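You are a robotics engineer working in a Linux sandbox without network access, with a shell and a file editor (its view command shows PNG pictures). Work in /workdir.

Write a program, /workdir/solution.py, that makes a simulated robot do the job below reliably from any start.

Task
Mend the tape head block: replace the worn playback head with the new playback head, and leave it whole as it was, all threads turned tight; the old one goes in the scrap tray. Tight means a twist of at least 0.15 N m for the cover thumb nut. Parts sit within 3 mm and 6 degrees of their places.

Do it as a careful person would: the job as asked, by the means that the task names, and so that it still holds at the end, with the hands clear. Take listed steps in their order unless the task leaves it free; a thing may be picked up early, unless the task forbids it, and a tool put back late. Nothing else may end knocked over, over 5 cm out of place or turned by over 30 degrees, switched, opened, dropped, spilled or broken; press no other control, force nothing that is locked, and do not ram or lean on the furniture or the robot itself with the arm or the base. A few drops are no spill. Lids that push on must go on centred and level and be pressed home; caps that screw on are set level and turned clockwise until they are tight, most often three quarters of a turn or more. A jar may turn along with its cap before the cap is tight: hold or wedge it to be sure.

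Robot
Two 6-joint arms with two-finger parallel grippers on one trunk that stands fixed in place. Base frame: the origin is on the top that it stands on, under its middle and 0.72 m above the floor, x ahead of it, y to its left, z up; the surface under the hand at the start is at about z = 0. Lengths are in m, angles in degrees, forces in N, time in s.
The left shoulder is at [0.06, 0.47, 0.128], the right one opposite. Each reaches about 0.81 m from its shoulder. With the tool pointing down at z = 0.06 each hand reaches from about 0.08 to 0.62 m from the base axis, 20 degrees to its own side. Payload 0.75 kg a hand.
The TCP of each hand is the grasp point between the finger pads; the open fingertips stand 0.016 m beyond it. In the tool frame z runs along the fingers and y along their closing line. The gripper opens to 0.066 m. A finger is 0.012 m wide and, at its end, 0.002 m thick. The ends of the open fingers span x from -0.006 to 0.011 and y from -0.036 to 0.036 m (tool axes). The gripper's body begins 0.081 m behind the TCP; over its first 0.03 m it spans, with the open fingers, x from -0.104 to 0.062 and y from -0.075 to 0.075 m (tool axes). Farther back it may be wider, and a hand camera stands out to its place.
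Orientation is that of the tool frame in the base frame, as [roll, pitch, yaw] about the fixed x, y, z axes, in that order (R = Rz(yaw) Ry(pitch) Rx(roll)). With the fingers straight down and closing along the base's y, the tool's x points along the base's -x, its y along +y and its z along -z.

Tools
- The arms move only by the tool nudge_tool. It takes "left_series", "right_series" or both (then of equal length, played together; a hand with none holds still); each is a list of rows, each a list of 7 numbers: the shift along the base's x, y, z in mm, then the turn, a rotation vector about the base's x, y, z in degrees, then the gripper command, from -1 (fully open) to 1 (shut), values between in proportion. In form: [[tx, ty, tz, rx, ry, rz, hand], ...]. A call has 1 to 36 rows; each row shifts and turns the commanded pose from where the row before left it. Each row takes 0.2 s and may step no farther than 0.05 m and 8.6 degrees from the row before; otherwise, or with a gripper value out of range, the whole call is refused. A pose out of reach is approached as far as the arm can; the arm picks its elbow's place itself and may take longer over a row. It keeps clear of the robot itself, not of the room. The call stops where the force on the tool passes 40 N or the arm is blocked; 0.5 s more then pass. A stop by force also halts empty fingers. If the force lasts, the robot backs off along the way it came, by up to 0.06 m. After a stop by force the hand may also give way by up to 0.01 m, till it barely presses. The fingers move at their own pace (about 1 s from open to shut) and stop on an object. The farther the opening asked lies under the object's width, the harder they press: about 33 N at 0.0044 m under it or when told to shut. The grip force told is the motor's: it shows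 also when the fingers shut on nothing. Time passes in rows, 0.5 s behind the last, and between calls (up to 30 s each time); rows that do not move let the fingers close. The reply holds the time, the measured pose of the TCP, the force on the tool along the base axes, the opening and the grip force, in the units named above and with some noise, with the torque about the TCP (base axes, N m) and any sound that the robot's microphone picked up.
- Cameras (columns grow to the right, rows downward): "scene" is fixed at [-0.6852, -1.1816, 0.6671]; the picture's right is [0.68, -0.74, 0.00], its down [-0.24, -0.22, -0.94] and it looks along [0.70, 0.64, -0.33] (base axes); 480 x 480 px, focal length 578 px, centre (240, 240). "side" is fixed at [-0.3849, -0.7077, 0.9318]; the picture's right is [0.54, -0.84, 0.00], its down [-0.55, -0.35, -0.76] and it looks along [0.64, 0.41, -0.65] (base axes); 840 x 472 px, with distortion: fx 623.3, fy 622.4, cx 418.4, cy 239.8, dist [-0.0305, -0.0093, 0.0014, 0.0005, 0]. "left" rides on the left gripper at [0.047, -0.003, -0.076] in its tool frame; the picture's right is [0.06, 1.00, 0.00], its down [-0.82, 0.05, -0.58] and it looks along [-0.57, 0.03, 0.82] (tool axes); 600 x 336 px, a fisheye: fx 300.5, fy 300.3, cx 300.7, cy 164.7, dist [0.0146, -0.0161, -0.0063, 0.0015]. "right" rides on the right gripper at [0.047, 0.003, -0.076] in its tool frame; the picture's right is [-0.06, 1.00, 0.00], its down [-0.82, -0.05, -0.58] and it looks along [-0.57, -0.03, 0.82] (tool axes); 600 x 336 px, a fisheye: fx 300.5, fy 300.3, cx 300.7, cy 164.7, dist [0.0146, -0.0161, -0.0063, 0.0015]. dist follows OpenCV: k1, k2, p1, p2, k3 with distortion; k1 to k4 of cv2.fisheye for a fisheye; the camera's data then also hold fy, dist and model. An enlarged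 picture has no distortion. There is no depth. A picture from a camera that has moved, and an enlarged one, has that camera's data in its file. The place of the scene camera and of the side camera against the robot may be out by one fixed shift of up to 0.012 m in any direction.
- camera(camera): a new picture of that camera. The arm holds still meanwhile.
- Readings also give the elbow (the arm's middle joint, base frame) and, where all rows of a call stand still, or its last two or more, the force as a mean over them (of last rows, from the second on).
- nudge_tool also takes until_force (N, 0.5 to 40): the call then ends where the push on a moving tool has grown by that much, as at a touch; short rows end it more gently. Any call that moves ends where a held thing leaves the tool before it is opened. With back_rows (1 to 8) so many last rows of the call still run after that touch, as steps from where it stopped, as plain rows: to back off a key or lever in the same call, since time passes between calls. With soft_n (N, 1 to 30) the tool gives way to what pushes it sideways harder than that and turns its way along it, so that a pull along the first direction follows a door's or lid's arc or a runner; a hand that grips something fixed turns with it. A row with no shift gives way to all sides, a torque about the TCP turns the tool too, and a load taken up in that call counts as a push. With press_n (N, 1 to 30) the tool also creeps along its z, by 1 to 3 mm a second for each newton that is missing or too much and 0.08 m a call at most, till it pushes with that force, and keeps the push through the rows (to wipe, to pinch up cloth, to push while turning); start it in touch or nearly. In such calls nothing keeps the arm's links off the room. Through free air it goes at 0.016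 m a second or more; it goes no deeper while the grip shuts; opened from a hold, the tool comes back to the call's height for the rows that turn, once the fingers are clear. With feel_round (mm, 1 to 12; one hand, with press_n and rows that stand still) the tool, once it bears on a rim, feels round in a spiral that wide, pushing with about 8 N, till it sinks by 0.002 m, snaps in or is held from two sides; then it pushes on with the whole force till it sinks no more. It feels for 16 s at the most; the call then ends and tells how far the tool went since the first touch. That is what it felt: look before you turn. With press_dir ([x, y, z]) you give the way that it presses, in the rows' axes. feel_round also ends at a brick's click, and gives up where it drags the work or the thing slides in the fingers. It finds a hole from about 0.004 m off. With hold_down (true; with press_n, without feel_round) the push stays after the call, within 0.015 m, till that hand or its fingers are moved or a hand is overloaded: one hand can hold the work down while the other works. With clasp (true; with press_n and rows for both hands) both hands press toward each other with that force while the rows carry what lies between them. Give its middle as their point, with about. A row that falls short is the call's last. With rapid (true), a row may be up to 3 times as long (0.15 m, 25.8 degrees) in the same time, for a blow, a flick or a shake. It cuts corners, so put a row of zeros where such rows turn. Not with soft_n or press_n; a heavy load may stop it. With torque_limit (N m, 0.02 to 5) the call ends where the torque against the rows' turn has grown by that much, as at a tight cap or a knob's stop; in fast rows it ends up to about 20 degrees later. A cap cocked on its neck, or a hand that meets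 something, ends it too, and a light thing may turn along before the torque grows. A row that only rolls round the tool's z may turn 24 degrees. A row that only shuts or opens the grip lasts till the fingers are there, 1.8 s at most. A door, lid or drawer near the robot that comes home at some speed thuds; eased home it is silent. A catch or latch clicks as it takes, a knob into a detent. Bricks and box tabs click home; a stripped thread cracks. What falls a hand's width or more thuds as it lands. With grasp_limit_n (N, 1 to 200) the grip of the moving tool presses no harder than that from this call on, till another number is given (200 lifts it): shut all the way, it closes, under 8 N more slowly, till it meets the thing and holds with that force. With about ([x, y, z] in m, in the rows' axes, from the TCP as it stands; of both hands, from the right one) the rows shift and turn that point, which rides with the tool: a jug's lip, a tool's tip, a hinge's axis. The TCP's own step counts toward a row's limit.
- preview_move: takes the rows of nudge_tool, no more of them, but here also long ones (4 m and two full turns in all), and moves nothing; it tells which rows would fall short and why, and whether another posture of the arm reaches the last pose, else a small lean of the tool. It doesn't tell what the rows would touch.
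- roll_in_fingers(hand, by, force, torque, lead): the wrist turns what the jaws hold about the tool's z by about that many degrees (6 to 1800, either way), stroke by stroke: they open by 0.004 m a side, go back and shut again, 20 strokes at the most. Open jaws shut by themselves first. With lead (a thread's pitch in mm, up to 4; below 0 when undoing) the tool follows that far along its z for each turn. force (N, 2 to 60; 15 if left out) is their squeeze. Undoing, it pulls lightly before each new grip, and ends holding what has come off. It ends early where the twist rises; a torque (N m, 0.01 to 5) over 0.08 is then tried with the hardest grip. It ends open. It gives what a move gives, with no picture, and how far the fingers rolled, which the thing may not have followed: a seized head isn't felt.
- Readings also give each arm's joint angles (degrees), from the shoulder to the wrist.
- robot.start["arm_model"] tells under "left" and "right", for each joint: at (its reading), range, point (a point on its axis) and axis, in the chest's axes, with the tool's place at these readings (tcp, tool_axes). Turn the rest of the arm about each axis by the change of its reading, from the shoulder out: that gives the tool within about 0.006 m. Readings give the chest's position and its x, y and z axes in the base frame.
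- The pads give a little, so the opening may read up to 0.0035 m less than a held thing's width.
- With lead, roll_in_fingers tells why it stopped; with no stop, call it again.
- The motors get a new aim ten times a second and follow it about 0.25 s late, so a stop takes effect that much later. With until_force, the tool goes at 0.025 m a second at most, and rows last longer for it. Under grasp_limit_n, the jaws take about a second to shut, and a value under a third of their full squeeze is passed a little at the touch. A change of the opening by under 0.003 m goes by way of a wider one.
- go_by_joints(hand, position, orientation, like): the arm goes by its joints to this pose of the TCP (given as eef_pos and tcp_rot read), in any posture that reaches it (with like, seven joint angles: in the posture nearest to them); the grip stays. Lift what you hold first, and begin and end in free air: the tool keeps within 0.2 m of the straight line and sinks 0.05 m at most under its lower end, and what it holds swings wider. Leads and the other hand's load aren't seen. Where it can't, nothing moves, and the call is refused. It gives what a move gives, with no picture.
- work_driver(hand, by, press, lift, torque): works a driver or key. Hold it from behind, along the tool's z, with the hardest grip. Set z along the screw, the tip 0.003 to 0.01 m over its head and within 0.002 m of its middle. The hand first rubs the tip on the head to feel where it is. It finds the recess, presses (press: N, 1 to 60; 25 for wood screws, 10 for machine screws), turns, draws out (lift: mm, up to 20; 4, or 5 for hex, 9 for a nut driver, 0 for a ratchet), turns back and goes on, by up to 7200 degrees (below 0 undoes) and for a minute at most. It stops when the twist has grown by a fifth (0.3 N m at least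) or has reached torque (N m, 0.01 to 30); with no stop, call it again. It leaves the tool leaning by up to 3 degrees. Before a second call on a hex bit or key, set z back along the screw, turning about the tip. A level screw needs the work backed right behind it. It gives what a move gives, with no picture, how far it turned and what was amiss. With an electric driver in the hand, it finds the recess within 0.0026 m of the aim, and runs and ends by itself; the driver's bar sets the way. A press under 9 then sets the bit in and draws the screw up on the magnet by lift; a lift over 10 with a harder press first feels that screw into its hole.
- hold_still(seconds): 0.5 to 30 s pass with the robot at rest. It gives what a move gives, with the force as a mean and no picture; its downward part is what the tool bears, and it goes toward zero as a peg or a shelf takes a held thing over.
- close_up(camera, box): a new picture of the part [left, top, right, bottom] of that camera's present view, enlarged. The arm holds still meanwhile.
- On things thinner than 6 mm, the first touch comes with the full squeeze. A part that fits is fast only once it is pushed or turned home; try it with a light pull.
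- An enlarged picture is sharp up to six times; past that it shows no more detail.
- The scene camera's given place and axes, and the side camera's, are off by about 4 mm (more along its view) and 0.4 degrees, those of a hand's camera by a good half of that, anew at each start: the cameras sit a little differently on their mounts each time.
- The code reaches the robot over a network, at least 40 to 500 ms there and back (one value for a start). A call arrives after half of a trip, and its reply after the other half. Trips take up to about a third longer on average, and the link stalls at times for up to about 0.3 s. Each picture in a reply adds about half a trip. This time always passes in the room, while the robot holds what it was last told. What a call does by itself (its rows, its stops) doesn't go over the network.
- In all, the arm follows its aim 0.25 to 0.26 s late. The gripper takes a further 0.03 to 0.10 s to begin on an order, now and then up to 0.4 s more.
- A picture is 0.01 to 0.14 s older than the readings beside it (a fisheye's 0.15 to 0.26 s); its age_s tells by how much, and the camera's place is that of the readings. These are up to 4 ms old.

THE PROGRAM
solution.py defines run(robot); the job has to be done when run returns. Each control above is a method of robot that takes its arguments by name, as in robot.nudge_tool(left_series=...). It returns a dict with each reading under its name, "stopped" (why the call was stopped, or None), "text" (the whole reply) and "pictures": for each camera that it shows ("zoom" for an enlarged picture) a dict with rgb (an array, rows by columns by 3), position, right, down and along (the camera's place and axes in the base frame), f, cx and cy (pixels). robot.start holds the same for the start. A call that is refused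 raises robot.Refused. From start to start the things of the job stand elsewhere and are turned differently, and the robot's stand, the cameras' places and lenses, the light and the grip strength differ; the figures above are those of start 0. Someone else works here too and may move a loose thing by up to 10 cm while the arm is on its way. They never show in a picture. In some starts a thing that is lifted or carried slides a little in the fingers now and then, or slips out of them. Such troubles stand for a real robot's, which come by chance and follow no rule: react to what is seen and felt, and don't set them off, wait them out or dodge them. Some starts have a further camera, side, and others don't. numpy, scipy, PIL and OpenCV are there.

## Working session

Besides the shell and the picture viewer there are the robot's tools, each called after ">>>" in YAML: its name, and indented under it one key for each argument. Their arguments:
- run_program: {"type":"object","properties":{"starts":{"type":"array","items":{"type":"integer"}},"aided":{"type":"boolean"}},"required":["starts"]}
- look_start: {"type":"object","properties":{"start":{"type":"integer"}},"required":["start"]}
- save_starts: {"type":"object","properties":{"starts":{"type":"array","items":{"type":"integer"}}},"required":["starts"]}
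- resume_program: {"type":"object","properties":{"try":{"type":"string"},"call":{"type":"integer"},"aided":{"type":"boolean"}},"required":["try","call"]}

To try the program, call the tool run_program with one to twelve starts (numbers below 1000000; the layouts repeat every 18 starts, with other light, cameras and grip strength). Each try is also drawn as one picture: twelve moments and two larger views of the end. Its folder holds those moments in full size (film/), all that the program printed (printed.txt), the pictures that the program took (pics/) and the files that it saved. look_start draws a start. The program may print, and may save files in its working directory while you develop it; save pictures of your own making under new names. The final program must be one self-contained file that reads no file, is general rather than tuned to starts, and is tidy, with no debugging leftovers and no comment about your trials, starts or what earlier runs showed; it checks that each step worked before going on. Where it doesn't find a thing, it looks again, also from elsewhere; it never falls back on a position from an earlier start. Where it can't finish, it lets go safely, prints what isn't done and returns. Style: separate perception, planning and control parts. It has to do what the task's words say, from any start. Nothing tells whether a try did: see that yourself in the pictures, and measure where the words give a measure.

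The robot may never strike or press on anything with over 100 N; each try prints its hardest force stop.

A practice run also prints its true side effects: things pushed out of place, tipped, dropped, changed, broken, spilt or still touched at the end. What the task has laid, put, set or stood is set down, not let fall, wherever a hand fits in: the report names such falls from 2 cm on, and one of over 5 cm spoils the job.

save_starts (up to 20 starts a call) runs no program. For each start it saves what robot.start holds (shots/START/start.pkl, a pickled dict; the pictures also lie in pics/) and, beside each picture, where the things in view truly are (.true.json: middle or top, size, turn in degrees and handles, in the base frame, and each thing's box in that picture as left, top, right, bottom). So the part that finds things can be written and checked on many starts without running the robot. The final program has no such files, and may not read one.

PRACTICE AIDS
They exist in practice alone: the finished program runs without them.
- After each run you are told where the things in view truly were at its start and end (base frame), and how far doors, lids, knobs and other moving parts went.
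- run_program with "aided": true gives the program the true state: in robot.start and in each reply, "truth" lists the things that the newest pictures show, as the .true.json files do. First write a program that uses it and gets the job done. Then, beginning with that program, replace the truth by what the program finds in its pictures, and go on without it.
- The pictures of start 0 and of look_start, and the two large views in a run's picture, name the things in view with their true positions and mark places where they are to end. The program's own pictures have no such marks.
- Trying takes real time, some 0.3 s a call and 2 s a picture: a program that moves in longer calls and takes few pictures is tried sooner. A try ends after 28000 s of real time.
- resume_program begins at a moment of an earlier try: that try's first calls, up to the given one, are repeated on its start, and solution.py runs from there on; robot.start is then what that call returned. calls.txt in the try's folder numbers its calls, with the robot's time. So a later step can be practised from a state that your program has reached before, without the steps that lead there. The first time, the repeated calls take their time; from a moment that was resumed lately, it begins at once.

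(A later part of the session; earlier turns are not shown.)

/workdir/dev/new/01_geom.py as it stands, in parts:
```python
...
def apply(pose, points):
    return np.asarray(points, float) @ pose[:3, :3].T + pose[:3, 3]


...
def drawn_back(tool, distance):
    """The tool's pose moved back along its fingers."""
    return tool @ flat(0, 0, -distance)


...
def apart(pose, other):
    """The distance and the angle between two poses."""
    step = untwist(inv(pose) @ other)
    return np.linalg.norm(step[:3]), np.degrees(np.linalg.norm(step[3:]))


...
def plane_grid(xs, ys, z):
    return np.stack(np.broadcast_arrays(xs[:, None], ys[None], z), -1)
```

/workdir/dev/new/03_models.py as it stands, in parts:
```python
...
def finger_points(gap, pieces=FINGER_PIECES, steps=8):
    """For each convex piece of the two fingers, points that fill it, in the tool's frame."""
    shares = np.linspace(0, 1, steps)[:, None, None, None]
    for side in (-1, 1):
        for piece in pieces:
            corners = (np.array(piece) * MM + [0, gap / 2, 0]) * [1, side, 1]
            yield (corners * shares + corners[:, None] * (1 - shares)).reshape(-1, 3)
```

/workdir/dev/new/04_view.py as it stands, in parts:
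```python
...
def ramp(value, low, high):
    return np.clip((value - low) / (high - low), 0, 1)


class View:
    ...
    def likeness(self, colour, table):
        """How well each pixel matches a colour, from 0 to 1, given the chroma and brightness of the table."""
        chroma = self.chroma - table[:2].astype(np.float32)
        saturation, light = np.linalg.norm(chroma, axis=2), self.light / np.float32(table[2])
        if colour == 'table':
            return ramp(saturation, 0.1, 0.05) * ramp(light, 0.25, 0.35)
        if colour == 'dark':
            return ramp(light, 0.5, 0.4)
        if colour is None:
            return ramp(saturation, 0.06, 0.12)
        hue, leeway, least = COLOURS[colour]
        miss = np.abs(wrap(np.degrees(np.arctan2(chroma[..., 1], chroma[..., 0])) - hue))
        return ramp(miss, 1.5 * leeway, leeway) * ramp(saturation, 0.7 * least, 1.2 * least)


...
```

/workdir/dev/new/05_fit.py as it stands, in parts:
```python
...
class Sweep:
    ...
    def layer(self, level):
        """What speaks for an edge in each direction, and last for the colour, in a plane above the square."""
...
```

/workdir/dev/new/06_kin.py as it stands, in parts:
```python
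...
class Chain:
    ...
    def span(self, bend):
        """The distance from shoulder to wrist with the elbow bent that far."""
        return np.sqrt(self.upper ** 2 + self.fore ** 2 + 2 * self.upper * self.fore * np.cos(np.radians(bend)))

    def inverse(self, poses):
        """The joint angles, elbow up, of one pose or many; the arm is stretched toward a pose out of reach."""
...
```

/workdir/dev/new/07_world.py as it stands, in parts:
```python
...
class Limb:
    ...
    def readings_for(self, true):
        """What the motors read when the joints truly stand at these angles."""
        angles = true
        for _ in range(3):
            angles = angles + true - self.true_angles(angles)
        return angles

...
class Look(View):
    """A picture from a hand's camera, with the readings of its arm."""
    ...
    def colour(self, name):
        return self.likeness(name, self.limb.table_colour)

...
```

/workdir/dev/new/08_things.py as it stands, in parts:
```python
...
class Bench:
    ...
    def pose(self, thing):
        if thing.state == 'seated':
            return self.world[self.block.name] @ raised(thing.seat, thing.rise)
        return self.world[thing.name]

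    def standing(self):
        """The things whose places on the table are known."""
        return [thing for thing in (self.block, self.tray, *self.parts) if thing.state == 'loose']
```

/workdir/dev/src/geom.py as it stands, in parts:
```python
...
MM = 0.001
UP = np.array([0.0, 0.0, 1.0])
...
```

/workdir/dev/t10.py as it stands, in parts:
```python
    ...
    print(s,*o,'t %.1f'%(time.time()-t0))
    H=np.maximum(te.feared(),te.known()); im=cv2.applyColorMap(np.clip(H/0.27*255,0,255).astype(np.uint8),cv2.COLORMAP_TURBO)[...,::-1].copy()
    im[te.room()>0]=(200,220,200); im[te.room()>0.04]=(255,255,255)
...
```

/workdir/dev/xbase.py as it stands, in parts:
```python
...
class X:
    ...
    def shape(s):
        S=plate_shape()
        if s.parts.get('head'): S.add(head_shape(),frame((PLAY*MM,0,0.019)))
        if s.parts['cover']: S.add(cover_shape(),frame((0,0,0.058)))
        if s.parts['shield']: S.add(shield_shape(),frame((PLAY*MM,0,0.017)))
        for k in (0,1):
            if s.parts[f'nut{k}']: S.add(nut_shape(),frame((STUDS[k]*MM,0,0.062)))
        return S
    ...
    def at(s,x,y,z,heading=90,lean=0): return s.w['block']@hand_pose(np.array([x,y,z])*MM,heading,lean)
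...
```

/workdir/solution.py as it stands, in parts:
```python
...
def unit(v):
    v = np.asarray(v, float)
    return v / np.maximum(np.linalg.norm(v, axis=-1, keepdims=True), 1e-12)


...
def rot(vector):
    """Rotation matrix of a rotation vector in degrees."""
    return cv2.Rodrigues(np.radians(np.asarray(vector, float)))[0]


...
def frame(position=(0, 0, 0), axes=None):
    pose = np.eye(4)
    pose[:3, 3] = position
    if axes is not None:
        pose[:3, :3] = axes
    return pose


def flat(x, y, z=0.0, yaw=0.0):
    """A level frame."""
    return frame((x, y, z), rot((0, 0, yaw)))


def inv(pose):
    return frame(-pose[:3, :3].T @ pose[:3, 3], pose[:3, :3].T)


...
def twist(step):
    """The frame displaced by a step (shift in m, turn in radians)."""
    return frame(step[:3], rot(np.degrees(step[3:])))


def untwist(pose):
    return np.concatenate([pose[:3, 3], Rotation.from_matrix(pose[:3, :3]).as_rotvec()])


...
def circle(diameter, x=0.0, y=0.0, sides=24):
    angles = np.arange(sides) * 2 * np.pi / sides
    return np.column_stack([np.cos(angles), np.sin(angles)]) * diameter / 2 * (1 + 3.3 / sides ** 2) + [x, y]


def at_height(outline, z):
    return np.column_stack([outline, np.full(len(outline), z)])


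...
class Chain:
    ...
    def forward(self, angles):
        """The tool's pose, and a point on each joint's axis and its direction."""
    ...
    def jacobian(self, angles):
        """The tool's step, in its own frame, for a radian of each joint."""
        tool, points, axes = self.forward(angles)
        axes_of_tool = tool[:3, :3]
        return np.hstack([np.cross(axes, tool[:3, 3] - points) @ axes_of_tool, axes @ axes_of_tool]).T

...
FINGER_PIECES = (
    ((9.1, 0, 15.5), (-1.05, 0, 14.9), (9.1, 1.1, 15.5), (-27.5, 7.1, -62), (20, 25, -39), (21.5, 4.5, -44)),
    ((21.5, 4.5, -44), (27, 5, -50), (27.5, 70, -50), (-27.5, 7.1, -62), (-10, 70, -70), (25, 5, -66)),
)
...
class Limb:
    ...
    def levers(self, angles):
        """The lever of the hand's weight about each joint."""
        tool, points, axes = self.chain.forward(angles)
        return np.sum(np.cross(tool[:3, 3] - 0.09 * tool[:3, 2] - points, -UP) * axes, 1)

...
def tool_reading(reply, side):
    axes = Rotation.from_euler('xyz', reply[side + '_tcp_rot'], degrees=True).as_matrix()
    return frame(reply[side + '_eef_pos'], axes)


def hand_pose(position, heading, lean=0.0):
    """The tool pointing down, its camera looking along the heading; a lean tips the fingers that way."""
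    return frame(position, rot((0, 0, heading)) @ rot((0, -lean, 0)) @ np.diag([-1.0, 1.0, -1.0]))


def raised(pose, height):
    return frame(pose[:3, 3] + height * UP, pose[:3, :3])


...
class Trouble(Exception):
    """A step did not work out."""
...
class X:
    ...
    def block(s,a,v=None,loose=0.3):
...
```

View /tmp/m1.png

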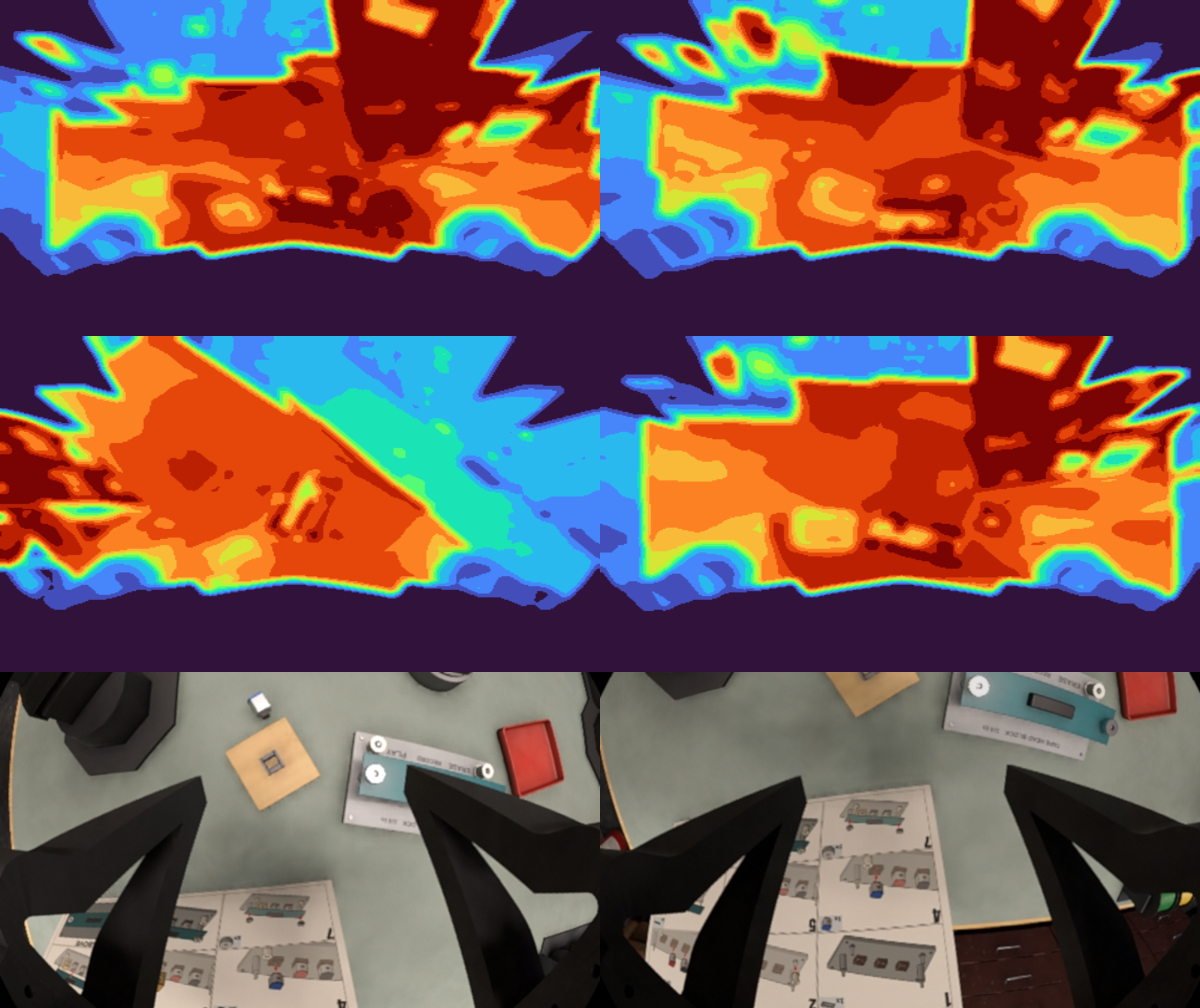

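```bash
cd /workdir/dev && python - <<'E'
p='new/04_view.py'; s=open(p).read()
s=s.replace('''        if colour == 'dark':
            return ramp(light, 0.5, 0.4)
        if colour is None:
            return ramp(saturation, 0.06, 0.12)
''','''        if colour is None:
            contrast = np.abs(np.log(light / cv2.GaussianBlur(light, (0, 0), 12)))
            return np.maximum(ramp(saturation, 0.06, 0.12), ramp(contrast, 0.2, 0.4))
''')
open(p,'w').write(s)
E
cat > new/09_terrain.py <<'E'
class Terrain:
    """Maps of the table top: where it is bare, and how high things may stand on it."""
    CELL = 4 * MM
    ORIGIN = np.array([-0.24, -0.8])
    POINTS = plane_grid(ORIGIN[0] + CELL * np.arange(270), ORIGIN[1] + CELL * np.arange(401), 0.0)

    def __init__(self, bench, shoulders):
        self.bench = bench
        self.robot = np.where(self.distance_to((0, 0)) < 0.04, 1.0, 0.0)
        for shoulder in shoulders:
            self.robot[self.distance_to(shoulder) < 0.06] = 0.2
        self.bare, self.explained = np.zeros((2, *self.robot.shape), bool)
        self.ceiling = np.zeros(self.robot.shape)

    def distance_to(self, point):
        return np.linalg.norm(self.POINTS[..., :2] - point[:2], axis=2)

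    def distances(self, mask):
        """How far each cell lies from the nearest one in the mask."""
        return ndimage.distance_transform_edt(~mask) * self.CELL

    def cells(self, points):
        """The indices of the cells under the points."""
        return tuple(np.clip(np.rint((points[..., k] - self.ORIGIN[k]) / self.CELL), 0, size - 1).astype(np.int32)
                     for k, size in enumerate(self.robot.shape))

    def chart(self, looks):
        """Sorts the cells by their colours into bare table, flat things, dark surroundings and what may be tall."""
        table, low, bright = np.zeros((3, *self.robot.shape), bool)
        for look in looks:
            layers = [look.colour('table'), look.colour('red') + look.colour('wood'),
                      look.light / np.float32(1.4 * look.limb.table_colour[2])]
            values, shown = look.at(np.dstack(layers), self.POINTS)
            for mask, value in zip((table, low, bright), np.moveaxis(values, 2, 0)):
                mask |= ndimage.binary_opening(shown & (value > 0.5), np.ones((3, 3)))
        patches, _ = ndimage.label(ndimage.binary_opening(table, np.ones((5, 5))))
        self.bare = patches == 1 + np.bincount(patches.ravel(), minlength=2)[1:].argmax()
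        low = ndimage.binary_fill_holes(self.distances(low) < 0.01)
        tall = self.distances(self.distances(bright & ~self.bare & ~low) > 0.05) > 0.05
        self.ceiling = np.select([self.bare, low, tall], [0.0, 0.02, 0.27], 0.08)

    def relief(self, things):
        """The heights of some things whose places are known."""
        heights = np.zeros(self.robot.shape)
        for thing in things:
            for *_, corners in thing.shape.solids:
                corners = apply(self.bench.pose(thing), corners)
                outline = cv2.convexHull(np.column_stack(self.cells(corners)[::-1]))
                heights = np.maximum(heights, cv2.fillConvexPoly(0 * heights, outline, corners[:, 2].max()))
        return heights

    def explain(self, thing):
        """Puts down to a thing that has been found whatever the pictures showed around it."""
        self.explained |= self.distances(self.relief([thing]) > 0) < 0.015 + thing.size[2] / 2

    def occupy(self, point):
        """Notes that something lies here."""
        self.bare &= self.distance_to(point) > 0.03

    def known(self, without=()):
        """The heights of the things of the job."""
        return self.relief([thing for thing in self.bench.standing() if thing not in without])

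    def feared(self):
        """The heights of all else, taking it to rise steeply from its rim."""
        depth = self.distances(self.bare | self.explained)
        return np.minimum(self.ceiling, 0.02 + 4 * depth) * (depth > 0)

    def room(self, without=()):
        """How far each cell lies from anything that is not bare table."""
        return self.distances(~self.bare | (self.robot + self.known(without) > 0))

    def leads(self, thing, looks):
        """The places, likeliest first, where the pictures show a patch of the thing's size, at best of its colour."""
        points = self.POINTS + UP * thing.size[2] * 0.7
        allowed = (self.distances(self.bare) < 0.02) | (self.ceiling < 0.03) | ndimage.binary_fill_holes(self.bare)
        allowed &= self.known([thing]) < 0.02
        size = np.sqrt(thing.size[0] * thing.size[1]) / self.CELL
        scores = np.zeros(self.robot.shape)
        for look in looks:
            likeness = 0.2 * look.colour(None) * (1 - look.colour('wood')) + 0.8 * look.colour(thing.colour)
            likeness, shown = look.at(cv2.GaussianBlur(likeness, (0, 0), 1.5), points)
            inner, outer = (ndimage.gaussian_filter(likeness * shown, size * share) for share in (0.25, 0.8))
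            scores = np.maximum(scores, (inner - 2 * outer) * allowed)
        peaks = (scores == ndimage.maximum_filter(scores, int(size) + 15)) & (scores > 0.02)
        return points[peaks][np.argsort(-scores[peaks])]
E
sed -i 's/H=np.maximum(te.feared(),te.known())/H=np.maximum(te.feared(),te.known()+te.robot)/' t10.py; python t10.py
```

```text
0 head  [39, 694, 729, 702] scrap [6, 665, 519, 910] playb [7, 721, 138, 214] t 5.1
1 head  [12, 246, 666, 772] scrap [4, 563, 694, 272] playb [5, 255, 454, 563] t 3.2
3 head  [5, 423, 635, 712] scrap [4, 930, 253, 720] playb [18, 844, 441, 801] t 3.9
7 head  [19, 451, 270, 618] scrap [11, 668, 261, 881] playb [9, 872, 261, 323] t 4.1
8 head  [90, 87, 465, 684] scrap [17, 945, 532, 439] playb [8, 709, 301, 619] t 4.9
9 head  [65, 724, 506, 457] scrap [10, 474, 237, 384] playb [30, 408, 538, 386] t 3.6
10 head  [84, 242, 687, 577] scrap [12, 945, 494, 334] playb [3, 653, 430, 514] t 4.2
11 head  [51, 496, 461, 758] scrap [7, 630, 975, 554] playb [418, 517, 14, 173] t 3.6
13 head  [44, 338, 707, 311] scrap [5, 258, 543, 435] playb [8, 431, 517, 492] t 3.6
15 head  [25, 507, 655, 668] scrap [9, 961, 491, 343] playb [2, 259, 374, 412] t 3.3
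16 head  [36, 608, 703, 269] scrap [24, 943, 612, 295] playb [9, 248, 377, 343] t 3.5
17 head  [59, 481, 282, 612] scrap [6, 282, 503, 381] playb [14, 441, 311, 392] t 4.1
```

View /tmp/m1.png

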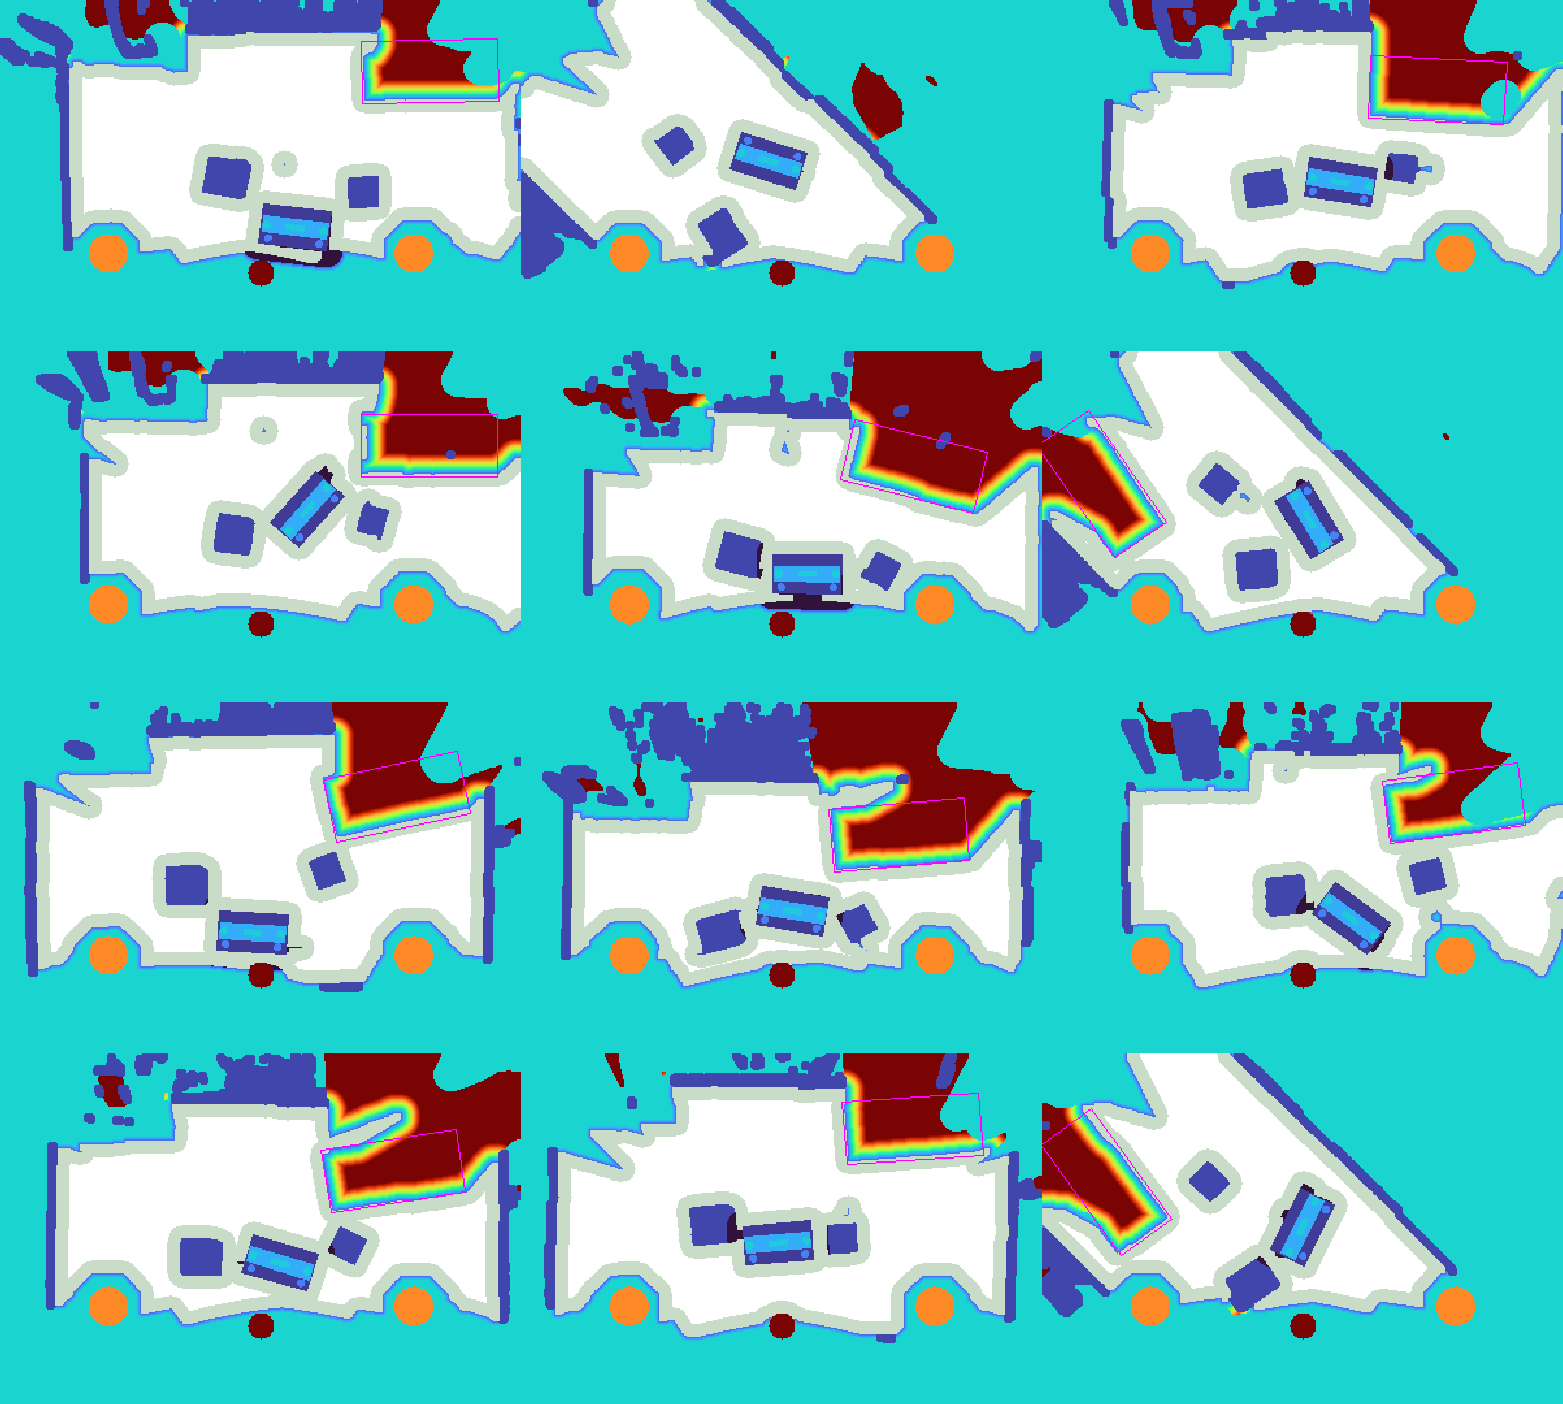

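```bash
cd /workdir/dev && python - <<'E'
p='new/09_terrain.py'; s=open(p).read()
s=s.replace('''        table, low, bright = np.zeros((3, *self.robot.shape), bool)
''','''        table, low, bright, seen = np.zeros((4, *self.robot.shape), bool)
''')
s=s.replace('''            for mask, value in zip(''','''            seen |= shown
            for mask, value in zip(''')
s=s.replace('''        tall = self.distances(self.distances(bright & ~self.bare & ~low) > 0.05) > 0.05
''','''        tall = self.closed(bright & ~self.bare & ~low | ~seen & (self.POINTS[..., 0] > 0.3), 0.05)
''')
s=s.replace('''    def cells(self''','''    def closed(self, mask, radius):
        """The mask with the gaps filled that a disc of this radius does not fit into."""
        return self.distances(self.distances(mask) > radius) > radius

    def cells(self''')
s=s.replace('''        allowed = (self.distances(self.bare) < 0.02) | (self.ceiling < 0.03) | ndimage.binary_fill_holes(self.bare)
        allowed &= self.known([thing]) < 0.02
''','''        allowed = (self.distances(self.closed(self.bare, 0.09)) < 0.015) & (self.known([thing]) < 0.02)
''')
open(p,'w').write(s)
E
cat > new/10_plan.py <<'E'
# ======================================================================================================================
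# Planning
# ======================================================================================================================

def hand_points(gap):
    """Points on the outside of the hand, in the tool's frame."""
    fingers = np.unique(np.vstack(list(finger_points(gap, FINGER_PIECES[:1], 3))).round(5), axis=0)
    ring = circle(2, sides=20)
    body = ring * np.where(ring[:, :1] < 0, [104, 75], [62, 75])
    rest = [at_height(body * share, -81) for share in (0.4, 0.7, 1)]
    rest += [at_height(body, -111), at_height(ring[::2] * 60, -160), at_height(ring[::2] * 50, -220)]
    return np.vstack([fingers, np.vstack(rest) * MM])


def outline_points(shape):
    return np.vstack([shape.corners, shape.edges[::6, :3]])


def carried(poses, points):
    """The points as each of many poses carries them."""
    poses = np.asarray(poses, np.float32)
    return points.astype(np.float32) @ poses[:, :3, :3].transpose(0, 2, 1) + poses[:, None, :3, 3]


def excess(value, scale):
    """A cost that sets in where the value passes zero."""
    return (np.maximum(value, 0) / scale) ** 2


def within_reach(chain, pose, radius=np.inf):
    """The pose, moved toward the shoulder if the wrist would lie beyond the radius or stretch the arm."""
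    wrist = chain.wrist(pose)
    radius = min(radius, np.sqrt(max(chain.span(15) ** 2 - wrist[2] ** 2, 0.01)))
    return flat(*wrist[:2] * min(0.0, radius / np.linalg.norm(wrist[:2]) - 1)) @ pose


def joint_line(chain, vias):
    """Joint angles in small steps along straight lines through the given ones."""
    track = [vias[0]]
    for start, end in zip(vias, vias[1:]):
        distance, angle = apart(chain.forward(start), chain.forward(end))
        count = int(max(distance / 0.012, angle / 5, np.abs(end - start).max() / 5)) + 1
        track += list(np.linspace(start, end, count + 1)[1:])
    return np.array(track)


def paced(chain, track):
    """Joint angles along a track at the pace of the rows, slower up and down than across."""
    poses = [chain.forward(angles) for angles in track]
    steps = [max(np.linalg.norm((b - a)[:3, 3] / [0.036, 0.036, 0.02]), apart(a, b)[1] / 7.5, 1e-6)
             for a, b in zip(poses, poses[1:])]
    clock = np.cumsum([0] + steps)
    times = np.linspace(0, clock[-1], int(clock[-1]) + 2)[1:]
    return np.column_stack([np.interp(times, clock, joint) for joint in np.transpose(track)])


@dataclass
class Goals:
    """Poses for a part, what each of them costs, and whether they lie on the block."""
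    poses: np.ndarray
    costs: np.ndarray
    on_block: bool = False


@dataclass
class Move:
    """The next carry of a part: by which arm and grip, to which pose, and whether that is a goal or a halt."""
    limb: Limb
    grip: Grip
    pose: np.ndarray
    final: bool


class Planner:
    """Chooses arms, grips, places, viewpoints and routes by their cost in reach and nearness to things."""
    HANDLING = 8.0  # the cost of setting a part down and taking it up again
    CARRYING = 5.0  # the cost of a metre

    def __init__(self, bench, terrain, limbs):
        self.bench, self.terrain, self.limbs = bench, terrain, limbs
        self.failures = []

    def maps(self, without=()):
        return ndimage.maximum_filter(self.terrain.known(without), 3) + self.terrain.robot, self.terrain.feared()

    @staticmethod
    def strain(limb, tools):
        """The cost of the arm's postures for the tool's poses; infinite out of reach."""
        angles = limb.chain.inverse(tools)
        leeway = limb.chain.leeway(angles)
        cost = excess([20, 15, 32, 20, 25, 25] - leeway, 10).sum(-1) + (angles[..., 3] / 60) ** 2
        return np.where(leeway.min(-1) < 7, np.inf, cost + (angles[..., 5] / 200) ** 2)

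    def effort(self, limb, tools, gap, maps, margin=5 * MM):
        """The cost of the tool's poses; infinite where the arm cannot take them or the hand would hit something."""
        costs = self.strain(limb, tools)
        chosen = np.isfinite(costs)
        points = carried(tools[chosen], hand_points(gap))
        cells = self.terrain.cells(points)
        known, feared = ((layer[cells] - points[..., 2]).max(1) for layer in maps)
        costs[chosen] += np.where(known > 0, np.inf, excess(known + margin, margin) + excess(feared + 0.02, 0.025))
        for side, failed in self.failures:
            if side == limb.side:
                miss = np.sum(((tools - failed)[:, :3] / [0.6, 0.6, 0.6, 0.03]) ** 2, (1, 2))
                costs += 5 * np.exp(-miss)
        return costs

    def handling(self, part, poses, options, on_block):
        """The cost of taking up or setting down the part at each of the poses with each arm and grip."""
        maps = self.maps([part, self.bench.block] if on_block else [part])
        costs = np.full((len(poses), len(options)), np.inf)
        for column, (limb, grip) in enumerate(options):
            tools = poses @ grip.pose
            chosen = (np.abs(tools[:, 2, 1]) < 0.3) & (tools[:, 2, 2] < -0.55)
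            if chosen.any() and (not on_block or grip.from_above and grip.cost < 1):
                tools = tools[chosen]
                clear = raised(tools, part.depth + 0.02) if on_block else drawn_back(tools, 0.04)
                costs[chosen, column] = (self.effort(limb, tools, grip.width + 0.014, maps) + self.strain(limb, clear)
                                         + 4 * (1 + tools[:, 2, 2]) + grip.cost / 2)
        return costs

    def sites(self, part, rests):
        """Poses in which the part can lie on bare table."""
        room = self.terrain.room([part])
        spots = self.terrain.POINTS[::9, ::9][room[::9, ::9] > 0.035]
        reach = np.min([np.linalg.norm((spots - limb.chain.shoulder)[:, :2], axis=1) for limb in self.limbs], 0)
        lies = [flat(0, 0, 0, yaw) @ rest for rest, _ in rests for yaw in range(0, 360, 30)]
        poses = np.array([frame(spot) for spot in spots[reach < 0.58]]).reshape(-1, 1, 4, 4) @ lies
        poses = poses.reshape(-1, 4, 4)
        clearance = room[self.terrain.cells(carried(poses, outline_points(part.shape)[::3]))].min(1)
        fits = clearance > 0.02
        return Goals(poses[fits], excess(0.06 - clearance[fits], 0.015))

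    def aside(self, part):
        """Places for a part until it is needed again, out of the ground that both arms reach."""
        sites = self.sites(part, part.rests[:1])
        spots = sites.poses[:, :3, 3]
        farther = np.max([np.linalg.norm((spots - limb.chain.shoulder)[:, :2], axis=1) for limb in self.limbs], 0)
        return Goals(sites.poses, sites.costs + np.minimum(excess(0.7 - farther, 0.08), 2.0))

    def in_tray(self, part):
        tray = self.bench.pose(self.bench.tray)
        offsets = [(x, y, yaw) for x in (-0.02, 0, 0.02) for y in (-0.012, 0, 0.012) for yaw in range(0, 360, 30)]
        poses = [tray @ flat(x, y, 4 * MM, yaw) for x, y, yaw in offsets]
        return Goals(np.array(poses), np.array([np.hypot(x, y) / 0.02 for x, y, _ in offsets]))

    def on_seat(self, part):
        seat = self.bench.pose(self.bench.block) @ part.seat
        poses = [seat @ flat(0, 0, 0, yaw) for yaw in (range(0, 360, 15) if part in self.bench.nuts else [0])]
        return Goals(np.array(poses), np.zeros(len(poses)), on_block=True)

    def next_move(self, part, source, goals, hold=None):
        """The first carry of the cheapest way to a goal, with up to two halts for a new grip or the other arm."""
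        options = [(limb, grip) for limb in self.limbs for grip in part.grips] + ([hold] if hold else [])
        if hold:
            take = np.append(np.full(len(options) - 1, np.inf), 0.0)
        else:
            take = self.handling(part, source[None], options, part.state == 'seated')[0]

        def way(start, ends):
            return self.CARRYING * np.linalg.norm(ends[..., :2, 3] - start[..., :2, 3], axis=-1)

        def best(costs, poses, final):
            row, column = np.unravel_index(costs.argmin(), costs.shape)
            return costs[row, column], Move(*options[column], poses[row], final)

        if not len(goals.poses):
            raise Trouble(f'there is no room for the {part.name}')
        arrive = self.handling(part, goals.poses, options, goals.on_block) + goals.costs[:, None]
        choices = [best(take + arrive + way(source, goals.poses)[:, None], goals.poses, True)]
        for rests, enough in ((part.rests[:1], 2 * self.HANDLING), (part.rests[:5], 4 * self.HANDLING)):
            sites = self.sites(part, rests) if min(cost for cost, _ in choices) > enough else None
            if sites is None or not len(sites.poses):
                continue
            use, halt = self.handling(part, sites.poses, options, False), sites.costs + self.HANDLING
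            onward = (use + arrive.min(0)).min(1) + way(goals.poses[arrive.min(1).argmin()], sites.poses)
            onward = np.minimum(onward, (use + (use + (halt + onward)[:, None]).min(0)).min(1))
            choices.append(best(take + use + (halt + onward + way(source, sites.poses))[:, None], sites.poses, False))
        cost, move = min(choices, key=lambda choice: choice[0])
        if not np.isfinite(cost):
            raise Trouble(f'no arm can take the {part.name} to its place')
        return move

    def turning(self, nut, turn):
        """The arm, and the tool's pose in the nut's frame, from which it best rolls by the turn about the nut."""
        starts = np.array([hand_pose([0, 0, 21 * MM], heading) for heading in range(0, 360, 10)])
        maps, choices = self.maps([self.bench.block]), []
        for limb in self.limbs:
            tools = self.bench.pose(nut) @ starts
            costs = np.mean([self.effort(limb, tools @ flat(0, 0, 0, roll), 0.03, maps) for roll in
                             np.linspace(0, turn, 12)], 0) + self.strain(limb, raised(tools, 0.035))
            choices.append((costs.min(), limb, starts[costs.argmin()]))
        cost, limb, start = min(choices, key=lambda choice: choice[0])
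        if not np.isfinite(cost):
            raise Trouble(f'no arm can turn the {nut.name}')
        return limb, start

    def viewpoint(self, spot, distance, taken, postures):
        """An arm and a pose from which its camera sees the spot, from another side than in the looks taken.

        The postures give, for each arm that may be used, its joint angles and the cost of using it.
        """
        ray, camera = np.array([-0.37, 0, 0.93]), np.array([0.047, 0, -0.076])
        ways = np.array([(heading, lean, share) for heading in range(0, 360, 20) for lean in (-25, -10, 5, 20, 35)
                         for share in (1, 1.25, 1.6)])
        tools = np.array([hand_pose(spot, heading, lean) @ frame(-camera - share * distance * ray)
                          for heading, lean, share in ways])
        costs = ((ways[:, 1] - 5) / 20) ** 2 + 8 * (ways[:, 2] - 1)
        for look in taken:
            costs += 8 * np.exp(-np.sum((tools[:, :3, :3] @ ray - unit(spot - look.camera[:3, 3])) ** 2, 1) / 0.5 ** 2)
        maps, choices = self.maps(), []
        for limb, (angles, toll) in postures.items():
            travel = np.abs(limb.chain.inverse(tools) - angles).max(1) / 120
            total = costs + toll + travel + self.effort(limb, tools, 0.066, maps, margin=0.02)
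            choices.append((total.min(), limb, tools[total.argmin()]))
        cost, limb, tool = min(choices, key=lambda choice: choice[0])
        if not np.isfinite(cost):
            raise Trouble(f'no camera can be brought over {np.round(spot, 2)}')
        return limb, tool

    def route(self, limb, start, goal, points):
        """True joint angles, one set a row, that take the points on the tool low but clear over all things."""
        chain, terrain = limb.chain, self.terrain
        heights = np.maximum(ndimage.maximum_filter(np.maximum(terrain.known(), terrain.feared()), 7), 0.02)
        ends = [chain.inverse(start), chain.inverse(goal)]
        choices = []
        for radius in (np.inf, 0.42, 0.28):
            inner = [chain.inverse(within_reach(chain, pose, radius)) for pose in (start, goal)]
            poses = np.array([chain.forward(angles) for angles in joint_line(chain, [ends[0], *inner, ends[1]])])
            cloud = carried(poses, points)
            needed = poses[:, 2, 3] + np.maximum((heights[terrain.cells(cloud)] - cloud[..., 2]).max(1) + 0.015, 0)
            needed = ndimage.maximum_filter1d(needed, 7)
            poses[:, 2, 3] = np.minimum(np.maximum.accumulate(needed), np.maximum.accumulate(needed[::-1])[::-1])
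            reached = np.array([within_reach(chain, pose) for pose in poses])
            over = chain.inverse(reached)
            track = np.vstack([joint_line(chain, [ends[0], over[0]]), over, joint_line(chain, [over[-1], ends[1]])])
            cloud = carried(reached, points)
            brushes = np.any(np.maximum(terrain.robot, heights)[terrain.cells(cloud)] > cloud[..., 2], 1).sum()
            track = paced(chain, track)
            choices.append((len(track) + 5 * brushes + 50 * np.any(chain.leeway(track) < 0), track))
        return min(choices, key=lambda choice: choice[0])[1]
E
cat > new/11_arm.py <<'E'
# ======================================================================================================================
# Control: the arms
# ======================================================================================================================

class Link:
    """The robot's controls, with its newest readings."""

    def __init__(self, robot):
        self.robot, self.readings = robot, robot.start

    def call(self, control, **arguments):
        try:
            reply = getattr(self.robot, control)(**arguments)
        except self.robot.Refused as refusal:
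            raise Trouble(f'{control} was refused: {refusal}')
        if 'left_eef_pos' in reply:
            self.readings = reply
        return reply


class Arm:
    """Moves one arm to true poses, making up for the sag and the friction of its joints."""
    FRICTION = np.array([0.15, 1.05, 0.4, 0.1, 0.2, 0.15])  # degrees by which a turning joint trails its command
    DROOP = np.array([0.0, -2.7, -1.5, 0.0, 0.0, 0.0])  # degrees for each metre of lever
    SMALLEST_STEP = np.array([0.07, 0.13, 0.13, 0.05, 0.05, 0.12])
    OPEN = 66 * MM

    def __init__(self, link, limb):
        self.link, self.limb, self.chain, self.side = link, limb, limb.chain, limb.side
        self.aim, self.aim_known = tool_reading(link.readings, self.side), False
        self.opening = self.OPEN
        self.leads = np.array([-self.FRICTION, self.FRICTION])

    @property
    def angles(self):
        return self.chain.inverse(tool_reading(self.link.readings, self.side))

    @property
    def pose(self):
        return self.limb.tool(self.angles)

    @property
    def gap(self):
        return self.link.readings[self.side + '_finger_gap']

    @property
    def twisting(self):
        """The torque with which the last joint rolls the tool."""
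        return -tool_reading(self.link.readings, self.side)[:3, 2] @ self.link.readings[self.side + '_wrist_torque']

    def look(self, wide=False):
        if wide:
            picture = self.link.call('camera', camera=self.side)['pictures'][self.side]
        else:
            picture = self.link.call('close_up', camera=self.side, box=[100, 0, 500, 336])['pictures']['zoom']
        return Look(picture, self.limb, self.angles, self.gap)

    def command_for(self, angles, way=0):
        """The command that holds the joints at these angles, or drives them there the given way (-1, 0, 1)."""
        lead = self.leads.mean(0) + way * (self.leads[1] - self.leads[0]) / 2
        command = angles + self.DROOP * self.limb.levers(angles) + lead
        return np.clip(command, *self.chain.limits.T)

    def row(self, shift=(0, 0, 0), turn=(0, 0, 0)):
        grip = np.clip(1 - 2 * self.opening / self.OPEN, -1, 1)
        return [*map(float, np.divide(shift, MM)), *map(float, turn), float(grip)]

    def send(self, steps, **options):
        """Plays (joint command, opening) steps, one a row; gives the reason if it was stopped."""
        rows, aims, aim = [], [], self.aim
        for command, self.opening in steps:
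            move = untwist(inv(aim) @ self.chain.forward(command))
            only_rolls = np.linalg.norm(move[:3]) < 0.02 * MM and np.linalg.norm(move[3:5]) < 1e-4
            move[:5] *= not only_rolls
            shift, turn = aim[:3, :3] @ move[:3], np.degrees(aim[:3, :3] @ move[3:])
            count = 1 + int(max(np.linalg.norm(shift) / 0.049, np.linalg.norm(turn) / (23.9 if only_rolls else 8.5)))
            for _ in range(count):
                aim = frame(aim[:3, 3] + shift / count, rot(turn / count) @ aim[:3, :3])
                rows.append(self.row(shift / count, turn / count))
                aims.append(aim)
        for first in range(0, len(rows), 36):
            reply = self.link.call('nudge_tool', **{self.side + '_series': rows[first:first + 36]}, **options)
            if reply['stopped']:
                self.aim, self.aim_known = tool_reading(reply, self.side), False
                return reply['stopped']
            self.aim = aims[first:first + 36][-1]
        return None

    def find_aim(self):
        """Makes the commanded pose known, as it is not at the start or after a stop. Needs free air."""
        if not self.aim_known:
            aim = self.chain.forward(self.command_for(self.angles))
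            self.link.call('go_by_joints', hand=self.side, position=aim[:3, 3].tolist(),
                           orientation=Rotation.from_matrix(aim[:3, :3]).as_euler('xyz', degrees=True).tolist(),
                           like=self.link.readings[self.side + '_joint angles'])
            self.aim, self.aim_known = aim, True

    def follow(self, track, rest=True, **options):
        """Goes through true joint angles, one set a row; gives the reason if it was stopped."""
        steps, previous, way = [], self.angles, np.zeros(6)
        for angles in map(self.limb.readings_for, track):
            way = np.where(np.abs(angles - previous) > 0.02, np.sign(angles - previous), way)
            steps.append((self.command_for(angles, way), self.opening))
            previous = angles
        steps += [steps[-1], (self.command_for(previous), self.opening)] if rest else [steps[-1]]
        return self.send(steps, **options)

    def line_to(self, pose, pace):
        """True joint angles along the straight way to a pose."""
        start = self.pose
        distance, angle = apart(start, pose)
        shares = np.linspace(0, 1, int(max(distance / pace, angle / 6)) + 2)[1:]
        track = self.chain.inverse(np.array([start @ twist(untwist(inv(start) @ pose) * share) for share in shares]))
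        if self.chain.leeway(track).min() < 0 or np.abs(track[-1] - self.angles).max() > 90:
            raise Trouble(f'the {self.side} arm does not reach {np.round(pose[:3, 3], 3)}')
        return track

    def swing(self, track):
        """Goes along a planned track in free air."""
        self.find_aim()
        self.leads = (self.leads + [-self.FRICTION, self.FRICTION]) / 2
        self._check(self.follow(track), self.chain.forward(track[-1]), 0.02)

    def slide(self, pose, pace=6 * MM):
        """Goes straight to a pose nearby."""
        self._check(self.follow(self.line_to(pose, pace)), pose, 0.012)

    def _check(self, stopped, pose, tolerance):
        distance, angle = apart(self.pose, pose)
        if stopped or distance > tolerance or angle > 8:
            raise Trouble(stopped or f'the {self.side} arm fell short by {distance:.3f} m and {angle:.0f} degrees')

    def touch(self, pose, force, pace=3 * MM):
        """Goes straight toward a pose; tells whether something stopped the tool on the way."""
        track = self.line_to(pose, pace)
        way = np.sign(self.limb.readings_for(track[-1]) - self.angles)
        stopped = self.send([(self.command_for(self.angles, 0.8 * way), self.opening)])
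        return (stopped or self.follow(track, rest=False, until_force=force)) is not None

    def settle(self, pose, across, along, tries=8):
        """Edges the joints on till the tool rests at a pose; the wrist makes up for what the big joints miss."""
        scale = np.concatenate([[across, across, along], np.radians([0.7, 0.7, 0.4]) * max(1, across / (0.5 * MM))])
        for _ in range(tries):
            angles = self.angles
            miss = untwist(inv(self.pose) @ pose) / scale
            if max(np.linalg.norm(miss[:2]), np.abs(miss[2:]).max()) < 1:
                return
            slopes = np.radians(self.chain.jacobian(angles)) / scale[:, None]
            active = np.ones(6, bool)
            for joints in (slice(0, 3), slice(0, 6), slice(0, 0)):
                step = np.linalg.lstsq(slopes * active, miss, rcond=None)[0]
                active[joints] &= np.abs(step[joints]) > self.SMALLEST_STEP[joints]
            way, goal = np.sign(step) * active, angles + step
            commands = [self.command_for(goal, way)] * 2 + [self.command_for(goal)]
            self._check(self.send([(command, self.opening) for command in commands]), pose, 0.012)
            short = np.clip(goal - self.angles, -0.5, 0.5)
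            for joint in np.flatnonzero(active):
                self.leads[int(way[joint] > 0), joint] += 0.8 * short[joint]
            self.leads = np.clip(self.leads, [-0.9 - self.FRICTION, self.FRICTION - 0.9],
                                 [0.9 - self.FRICTION, self.FRICTION + 0.9])

    def set_fingers(self, opening, **options):
        """Opens or shuts the fingers and waits for them."""
        self.opening = opening
        self.link.call('nudge_tool', **{self.side + '_series': [self.row()]}, **options)

    def roll(self, turn, **options):
        """Turns the last joint alone, the others staying as they were commanded."""
        command = self.chain.inverse(self.aim) + [0, 0, 0, 0, 0, turn]
        self._check(self.send([(command, self.opening)], **options), self.pose, np.inf)

    def strokes(self, turn, count, squeeze):
        """Turns what lies between the fingers by strokes of the last joint, coming back open each time."""
        rolls = np.linspace(0, turn, int(abs(turn) / 23.5) + 2)
        commands = self.chain.inverse(self.aim) + np.outer(rolls, np.eye(6)[5])
        steps = [(command, 0.0) for command in commands] + [(command, self.opening) for command in commands[::-1]]
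        pose = self.pose
        self._check(self.send(steps * count, grasp_limit_n=squeeze), pose, 0.012)
E
grep -n "strokes" /workdir/runs/014*/solution.py 2>/dev/null | head; ls /workdir/runs/014*/ | head -20; grep -n "stop=\|T \[" /workdir/runs/018*/printed.txt | head -0; cat /workdir/runs/018*/printed.txt | cut -c1-200 | tail -32
```

```text
780:    def strokes(self, centre, start, turn, opening, count, **options):
781:        """Turns what lies between the fingers by strokes of the last joint, coming back open each time."""
calls.txt
film
film.png
fits.pkl
log.pkl
pics
printed.txt
solution.py
g1 t 788.8 tcp [87.56  0.77 86.13] j6 -79.3 T [-0.01, -0.01, 0.02] gap 0.0305 0.0 (0.072, -80.0) ([0.248, -0.099], -102.0)  []
view t 788.8 tcp [87.56  0.77 86.13] j6 -79.3 T [-0.01, -0.01, 0.02] gap 0.0305 0.0 (0.072, -80.0) ([0.248, -0.099], -102.0)  []
   settle True 2 [-0.07 -0.    0.63] [ 0.01  0.12 -0.04] leads [-0.15 -1.04 -0.4  -0.27 -0.13 -0.15  0.43  1.05  0.5  -0.08  0.17  0.52]
g2 t 802.4 tcp [88.05  0.58 84.71] j6 -79.8 T [0.04, -0.06, 0.0] gap 0.0303 0.2 (0.072, -14.0) ([0.248, -0.099], -102.0)  []
g2 t 812.2 tcp [87.96 -0.05 84.72] j6 -79.8 T [-0.06, 0.0, 0.03] gap 0.0302 0.0 (0.071, 41.0) ([0.248, -0.099], -102.0)  []
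view t 812.2 tcp [87.96 -0.05 84.72] j6 -79.8 T [-0.06, 0.0, 0.03] gap 0.0302 0.0 (0.071, 41.0) ([0.248, -0.099], -102.0)  []
   settle True 0 [0.25 0.09 0.52] [ 0.01 -0.08  0.16] leads [-0.15 -1.04 -0.4  -0.27 -0.13 -0.15  0.43  1.05  0.5  -0.08  0.17  0.52]
g3 t 822.7 tcp [88.03 -0.24 84.82] j6 -79.4 T [-0.12, 0.0, -0.02] gap 0.0302 0.1 (0.07, 117.0) ([0.248, -0.099], -102.0)  []
g3 t 833.7 tcp [87.12 -0.1  85.28] j6 -79.0 T [0.07, -0.03, -0.02] gap 0.0298 0.1 (0.069, -36.0) ([0.248, -0.1], -102.0)  []
view t 833.7 tcp [87.12 -0.1  85.28] j6 -79.0 T [0.07, -0.03, -0.02] gap 0.0298 0.1 (0.069, -36.0) ([0.248, -0.1], -102.0)  []
   settle True 0 [-0.54  0.08 -0.  ] [-0.09 -0.18  0.15] leads [-0.15 -1.04 -0.4  -0.27 -0.13 -0.15  0.43  1.05  0.5  -0.08  0.17  0.52]
g4 t 845.5 tcp [87.89  0.57 84.48] j6 -79.6 T [0.01, -0.05, 0.0] gap 0.0295 0.1 (0.069, -40.0) ([0.248, -0.1], -102.0)  []
g4 t 857.0 tcp [87.7   0.42 84.69] j6 -79.8 T [0.04, 0.04, -0.04] gap 0.0295 0.1 (0.069, -42.0) ([0.248, -0.1], -102.0)  []
view t 857.0 tcp [87.7   0.42 84.69] j6 -79.8 T [0.04, 0.04, -0.04] gap 0.0295 0.1 (0.069, -42.0) ([0.248, -0.1], -102.0)  []
   settle True 0 [ 0.22 -0.27 -0.17] [ 0.11 -0.09 -0.05] leads [-0.15 -1.05 -0.4  -0.19 -0.16 -0.15  0.29  1.05  0.45  0.01  0.18  0.33]
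grip t 866.5 tcp [88.13 -0.21 83.82] j6 -79.7 T [-0.07, 0.16, -0.01] gap 0.021 33.0 (0.069, -42.0) ([0.248, -0.1], -102.0)  []
tl0.2 t 867.7 tcp [88.14 -0.21 83.81] j6 -77.4 T [-0.18, 0.05, -0.22] gap 0.021 33.6 (0.069, -41.0) ([0.248, -0.1], -102.0) stopped in row 3 (right hand): the torque grew by the amount asked; th []
hold t 869.1 tcp [88.14 -0.21 83.81] j6 -78.0 T [-0.23, 0.1, -0.11] gap 0.021 33.0 (0.069, -40.0) ([0.248, -0.1], -102.0)  []
view t 869.1 tcp [88.14 -0.21 83.81] j6 -78.0 T [-0.23, 0.1, -0.11] gap 0.021 33.0 (0.069, -40.0) ([0.248, -0.1], -102.0)  []
more0 t 870.7 tcp [88.14 -0.21 83.81] j6 -78.1 T [-0.23, 0.19, 0.14] gap 0.021 33.4 (0.069, -40.0) ([0.248, -0.1], -102.0)  []
more1 t 871.7 tcp [88.22 -0.09 83.81] j6 -76.9 T [-0.1, 0.13, 0.22] gap 0.021 33.4 (0.069, -40.0) ([0.248, -0.1], -102.0)  []
more2 t 872.7 tcp [88.31  0.03 83.8 ] j6 -75.0 T [0.03, 0.07, 0.19] gap 0.021 32.4 (0.069, -41.0) ([0.248, -0.1], -102.0)  []
more3 t 873.7 tcp [88.26 -0.17 83.79] j6 -73.4 T [-0.09, 0.15, 0.19] gap 0.021 33.3 (0.069, -41.0) ([0.248, -0.1], -102.0)  []
more4 t 874.7 tcp [88.15 -0.2  83.9 ] j6 -72.1 T [0.19, -0.13, 0.21] gap 0.0208 33.0 (0.069, -41.0) ([0.248, -0.1], -102.0)  []
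more5 t 875.7 tcp [88.26 -0.18 83.9 ] j6 -70.5 T [0.22, -0.17, 0.18] gap 0.0208 33.0 (0.069, -42.0) ([0.248, -0.1], -102.0)  []
more6 t 876.6 tcp [88.08 -0.32 84.  ] j6 -66.9 T [-0.18, 0.02, 0.22] gap 0.0207 33.0 (0.069, -42.0) ([0.248, -0.1], -102.0)  []
more7 t 877.6 tcp [88.06 -0.33 84.01] j6 -63.2 T [-0.18, 0.01, 0.29] gap 0.0206 32.9 (0.069, -42.0) ([0.248, -0.1], -102.0)  []
more8 t 878.6 tcp [88.12 -0.22 83.92] j6 -59.8 T [0.14, -0.18, 0.36] gap 0.0206 32.4 (0.069, -44.0) ([0.248, -0.1], -102.0)  []
more9 t 879.6 tcp [88.13 -0.11 83.9 ] j6 -54.8 T [-0.02, 0.18, 0.3] gap 0.02 33.1 (0.069, -46.0) ([0.248, -0.1], -102.0)  []
more10 t 880.6 tcp [88.26  0.   84.03] j6 -51.7 T [0.01, -0.12, 0.34] gap 0.0204 32.7 (0.069, -47.0) ([0.248, -0.1], -102.0)  []
more11 t 881.5 tcp [88.4  -0.07 83.92] j6 -46.8 T [0.01, 0.05, 0.21] gap 0.0204 32.6 (0.069, -47.0) ([0.248, -0.1], -102.0)  []
view t 881.5 tcp [88.4  -0.07 83.92] j6 -46.8 T [0.01, 0.05, 0.21] gap 0.0204 32.6 (0.069, -47.0) ([0.248, -0.1], -102.0)  []
```

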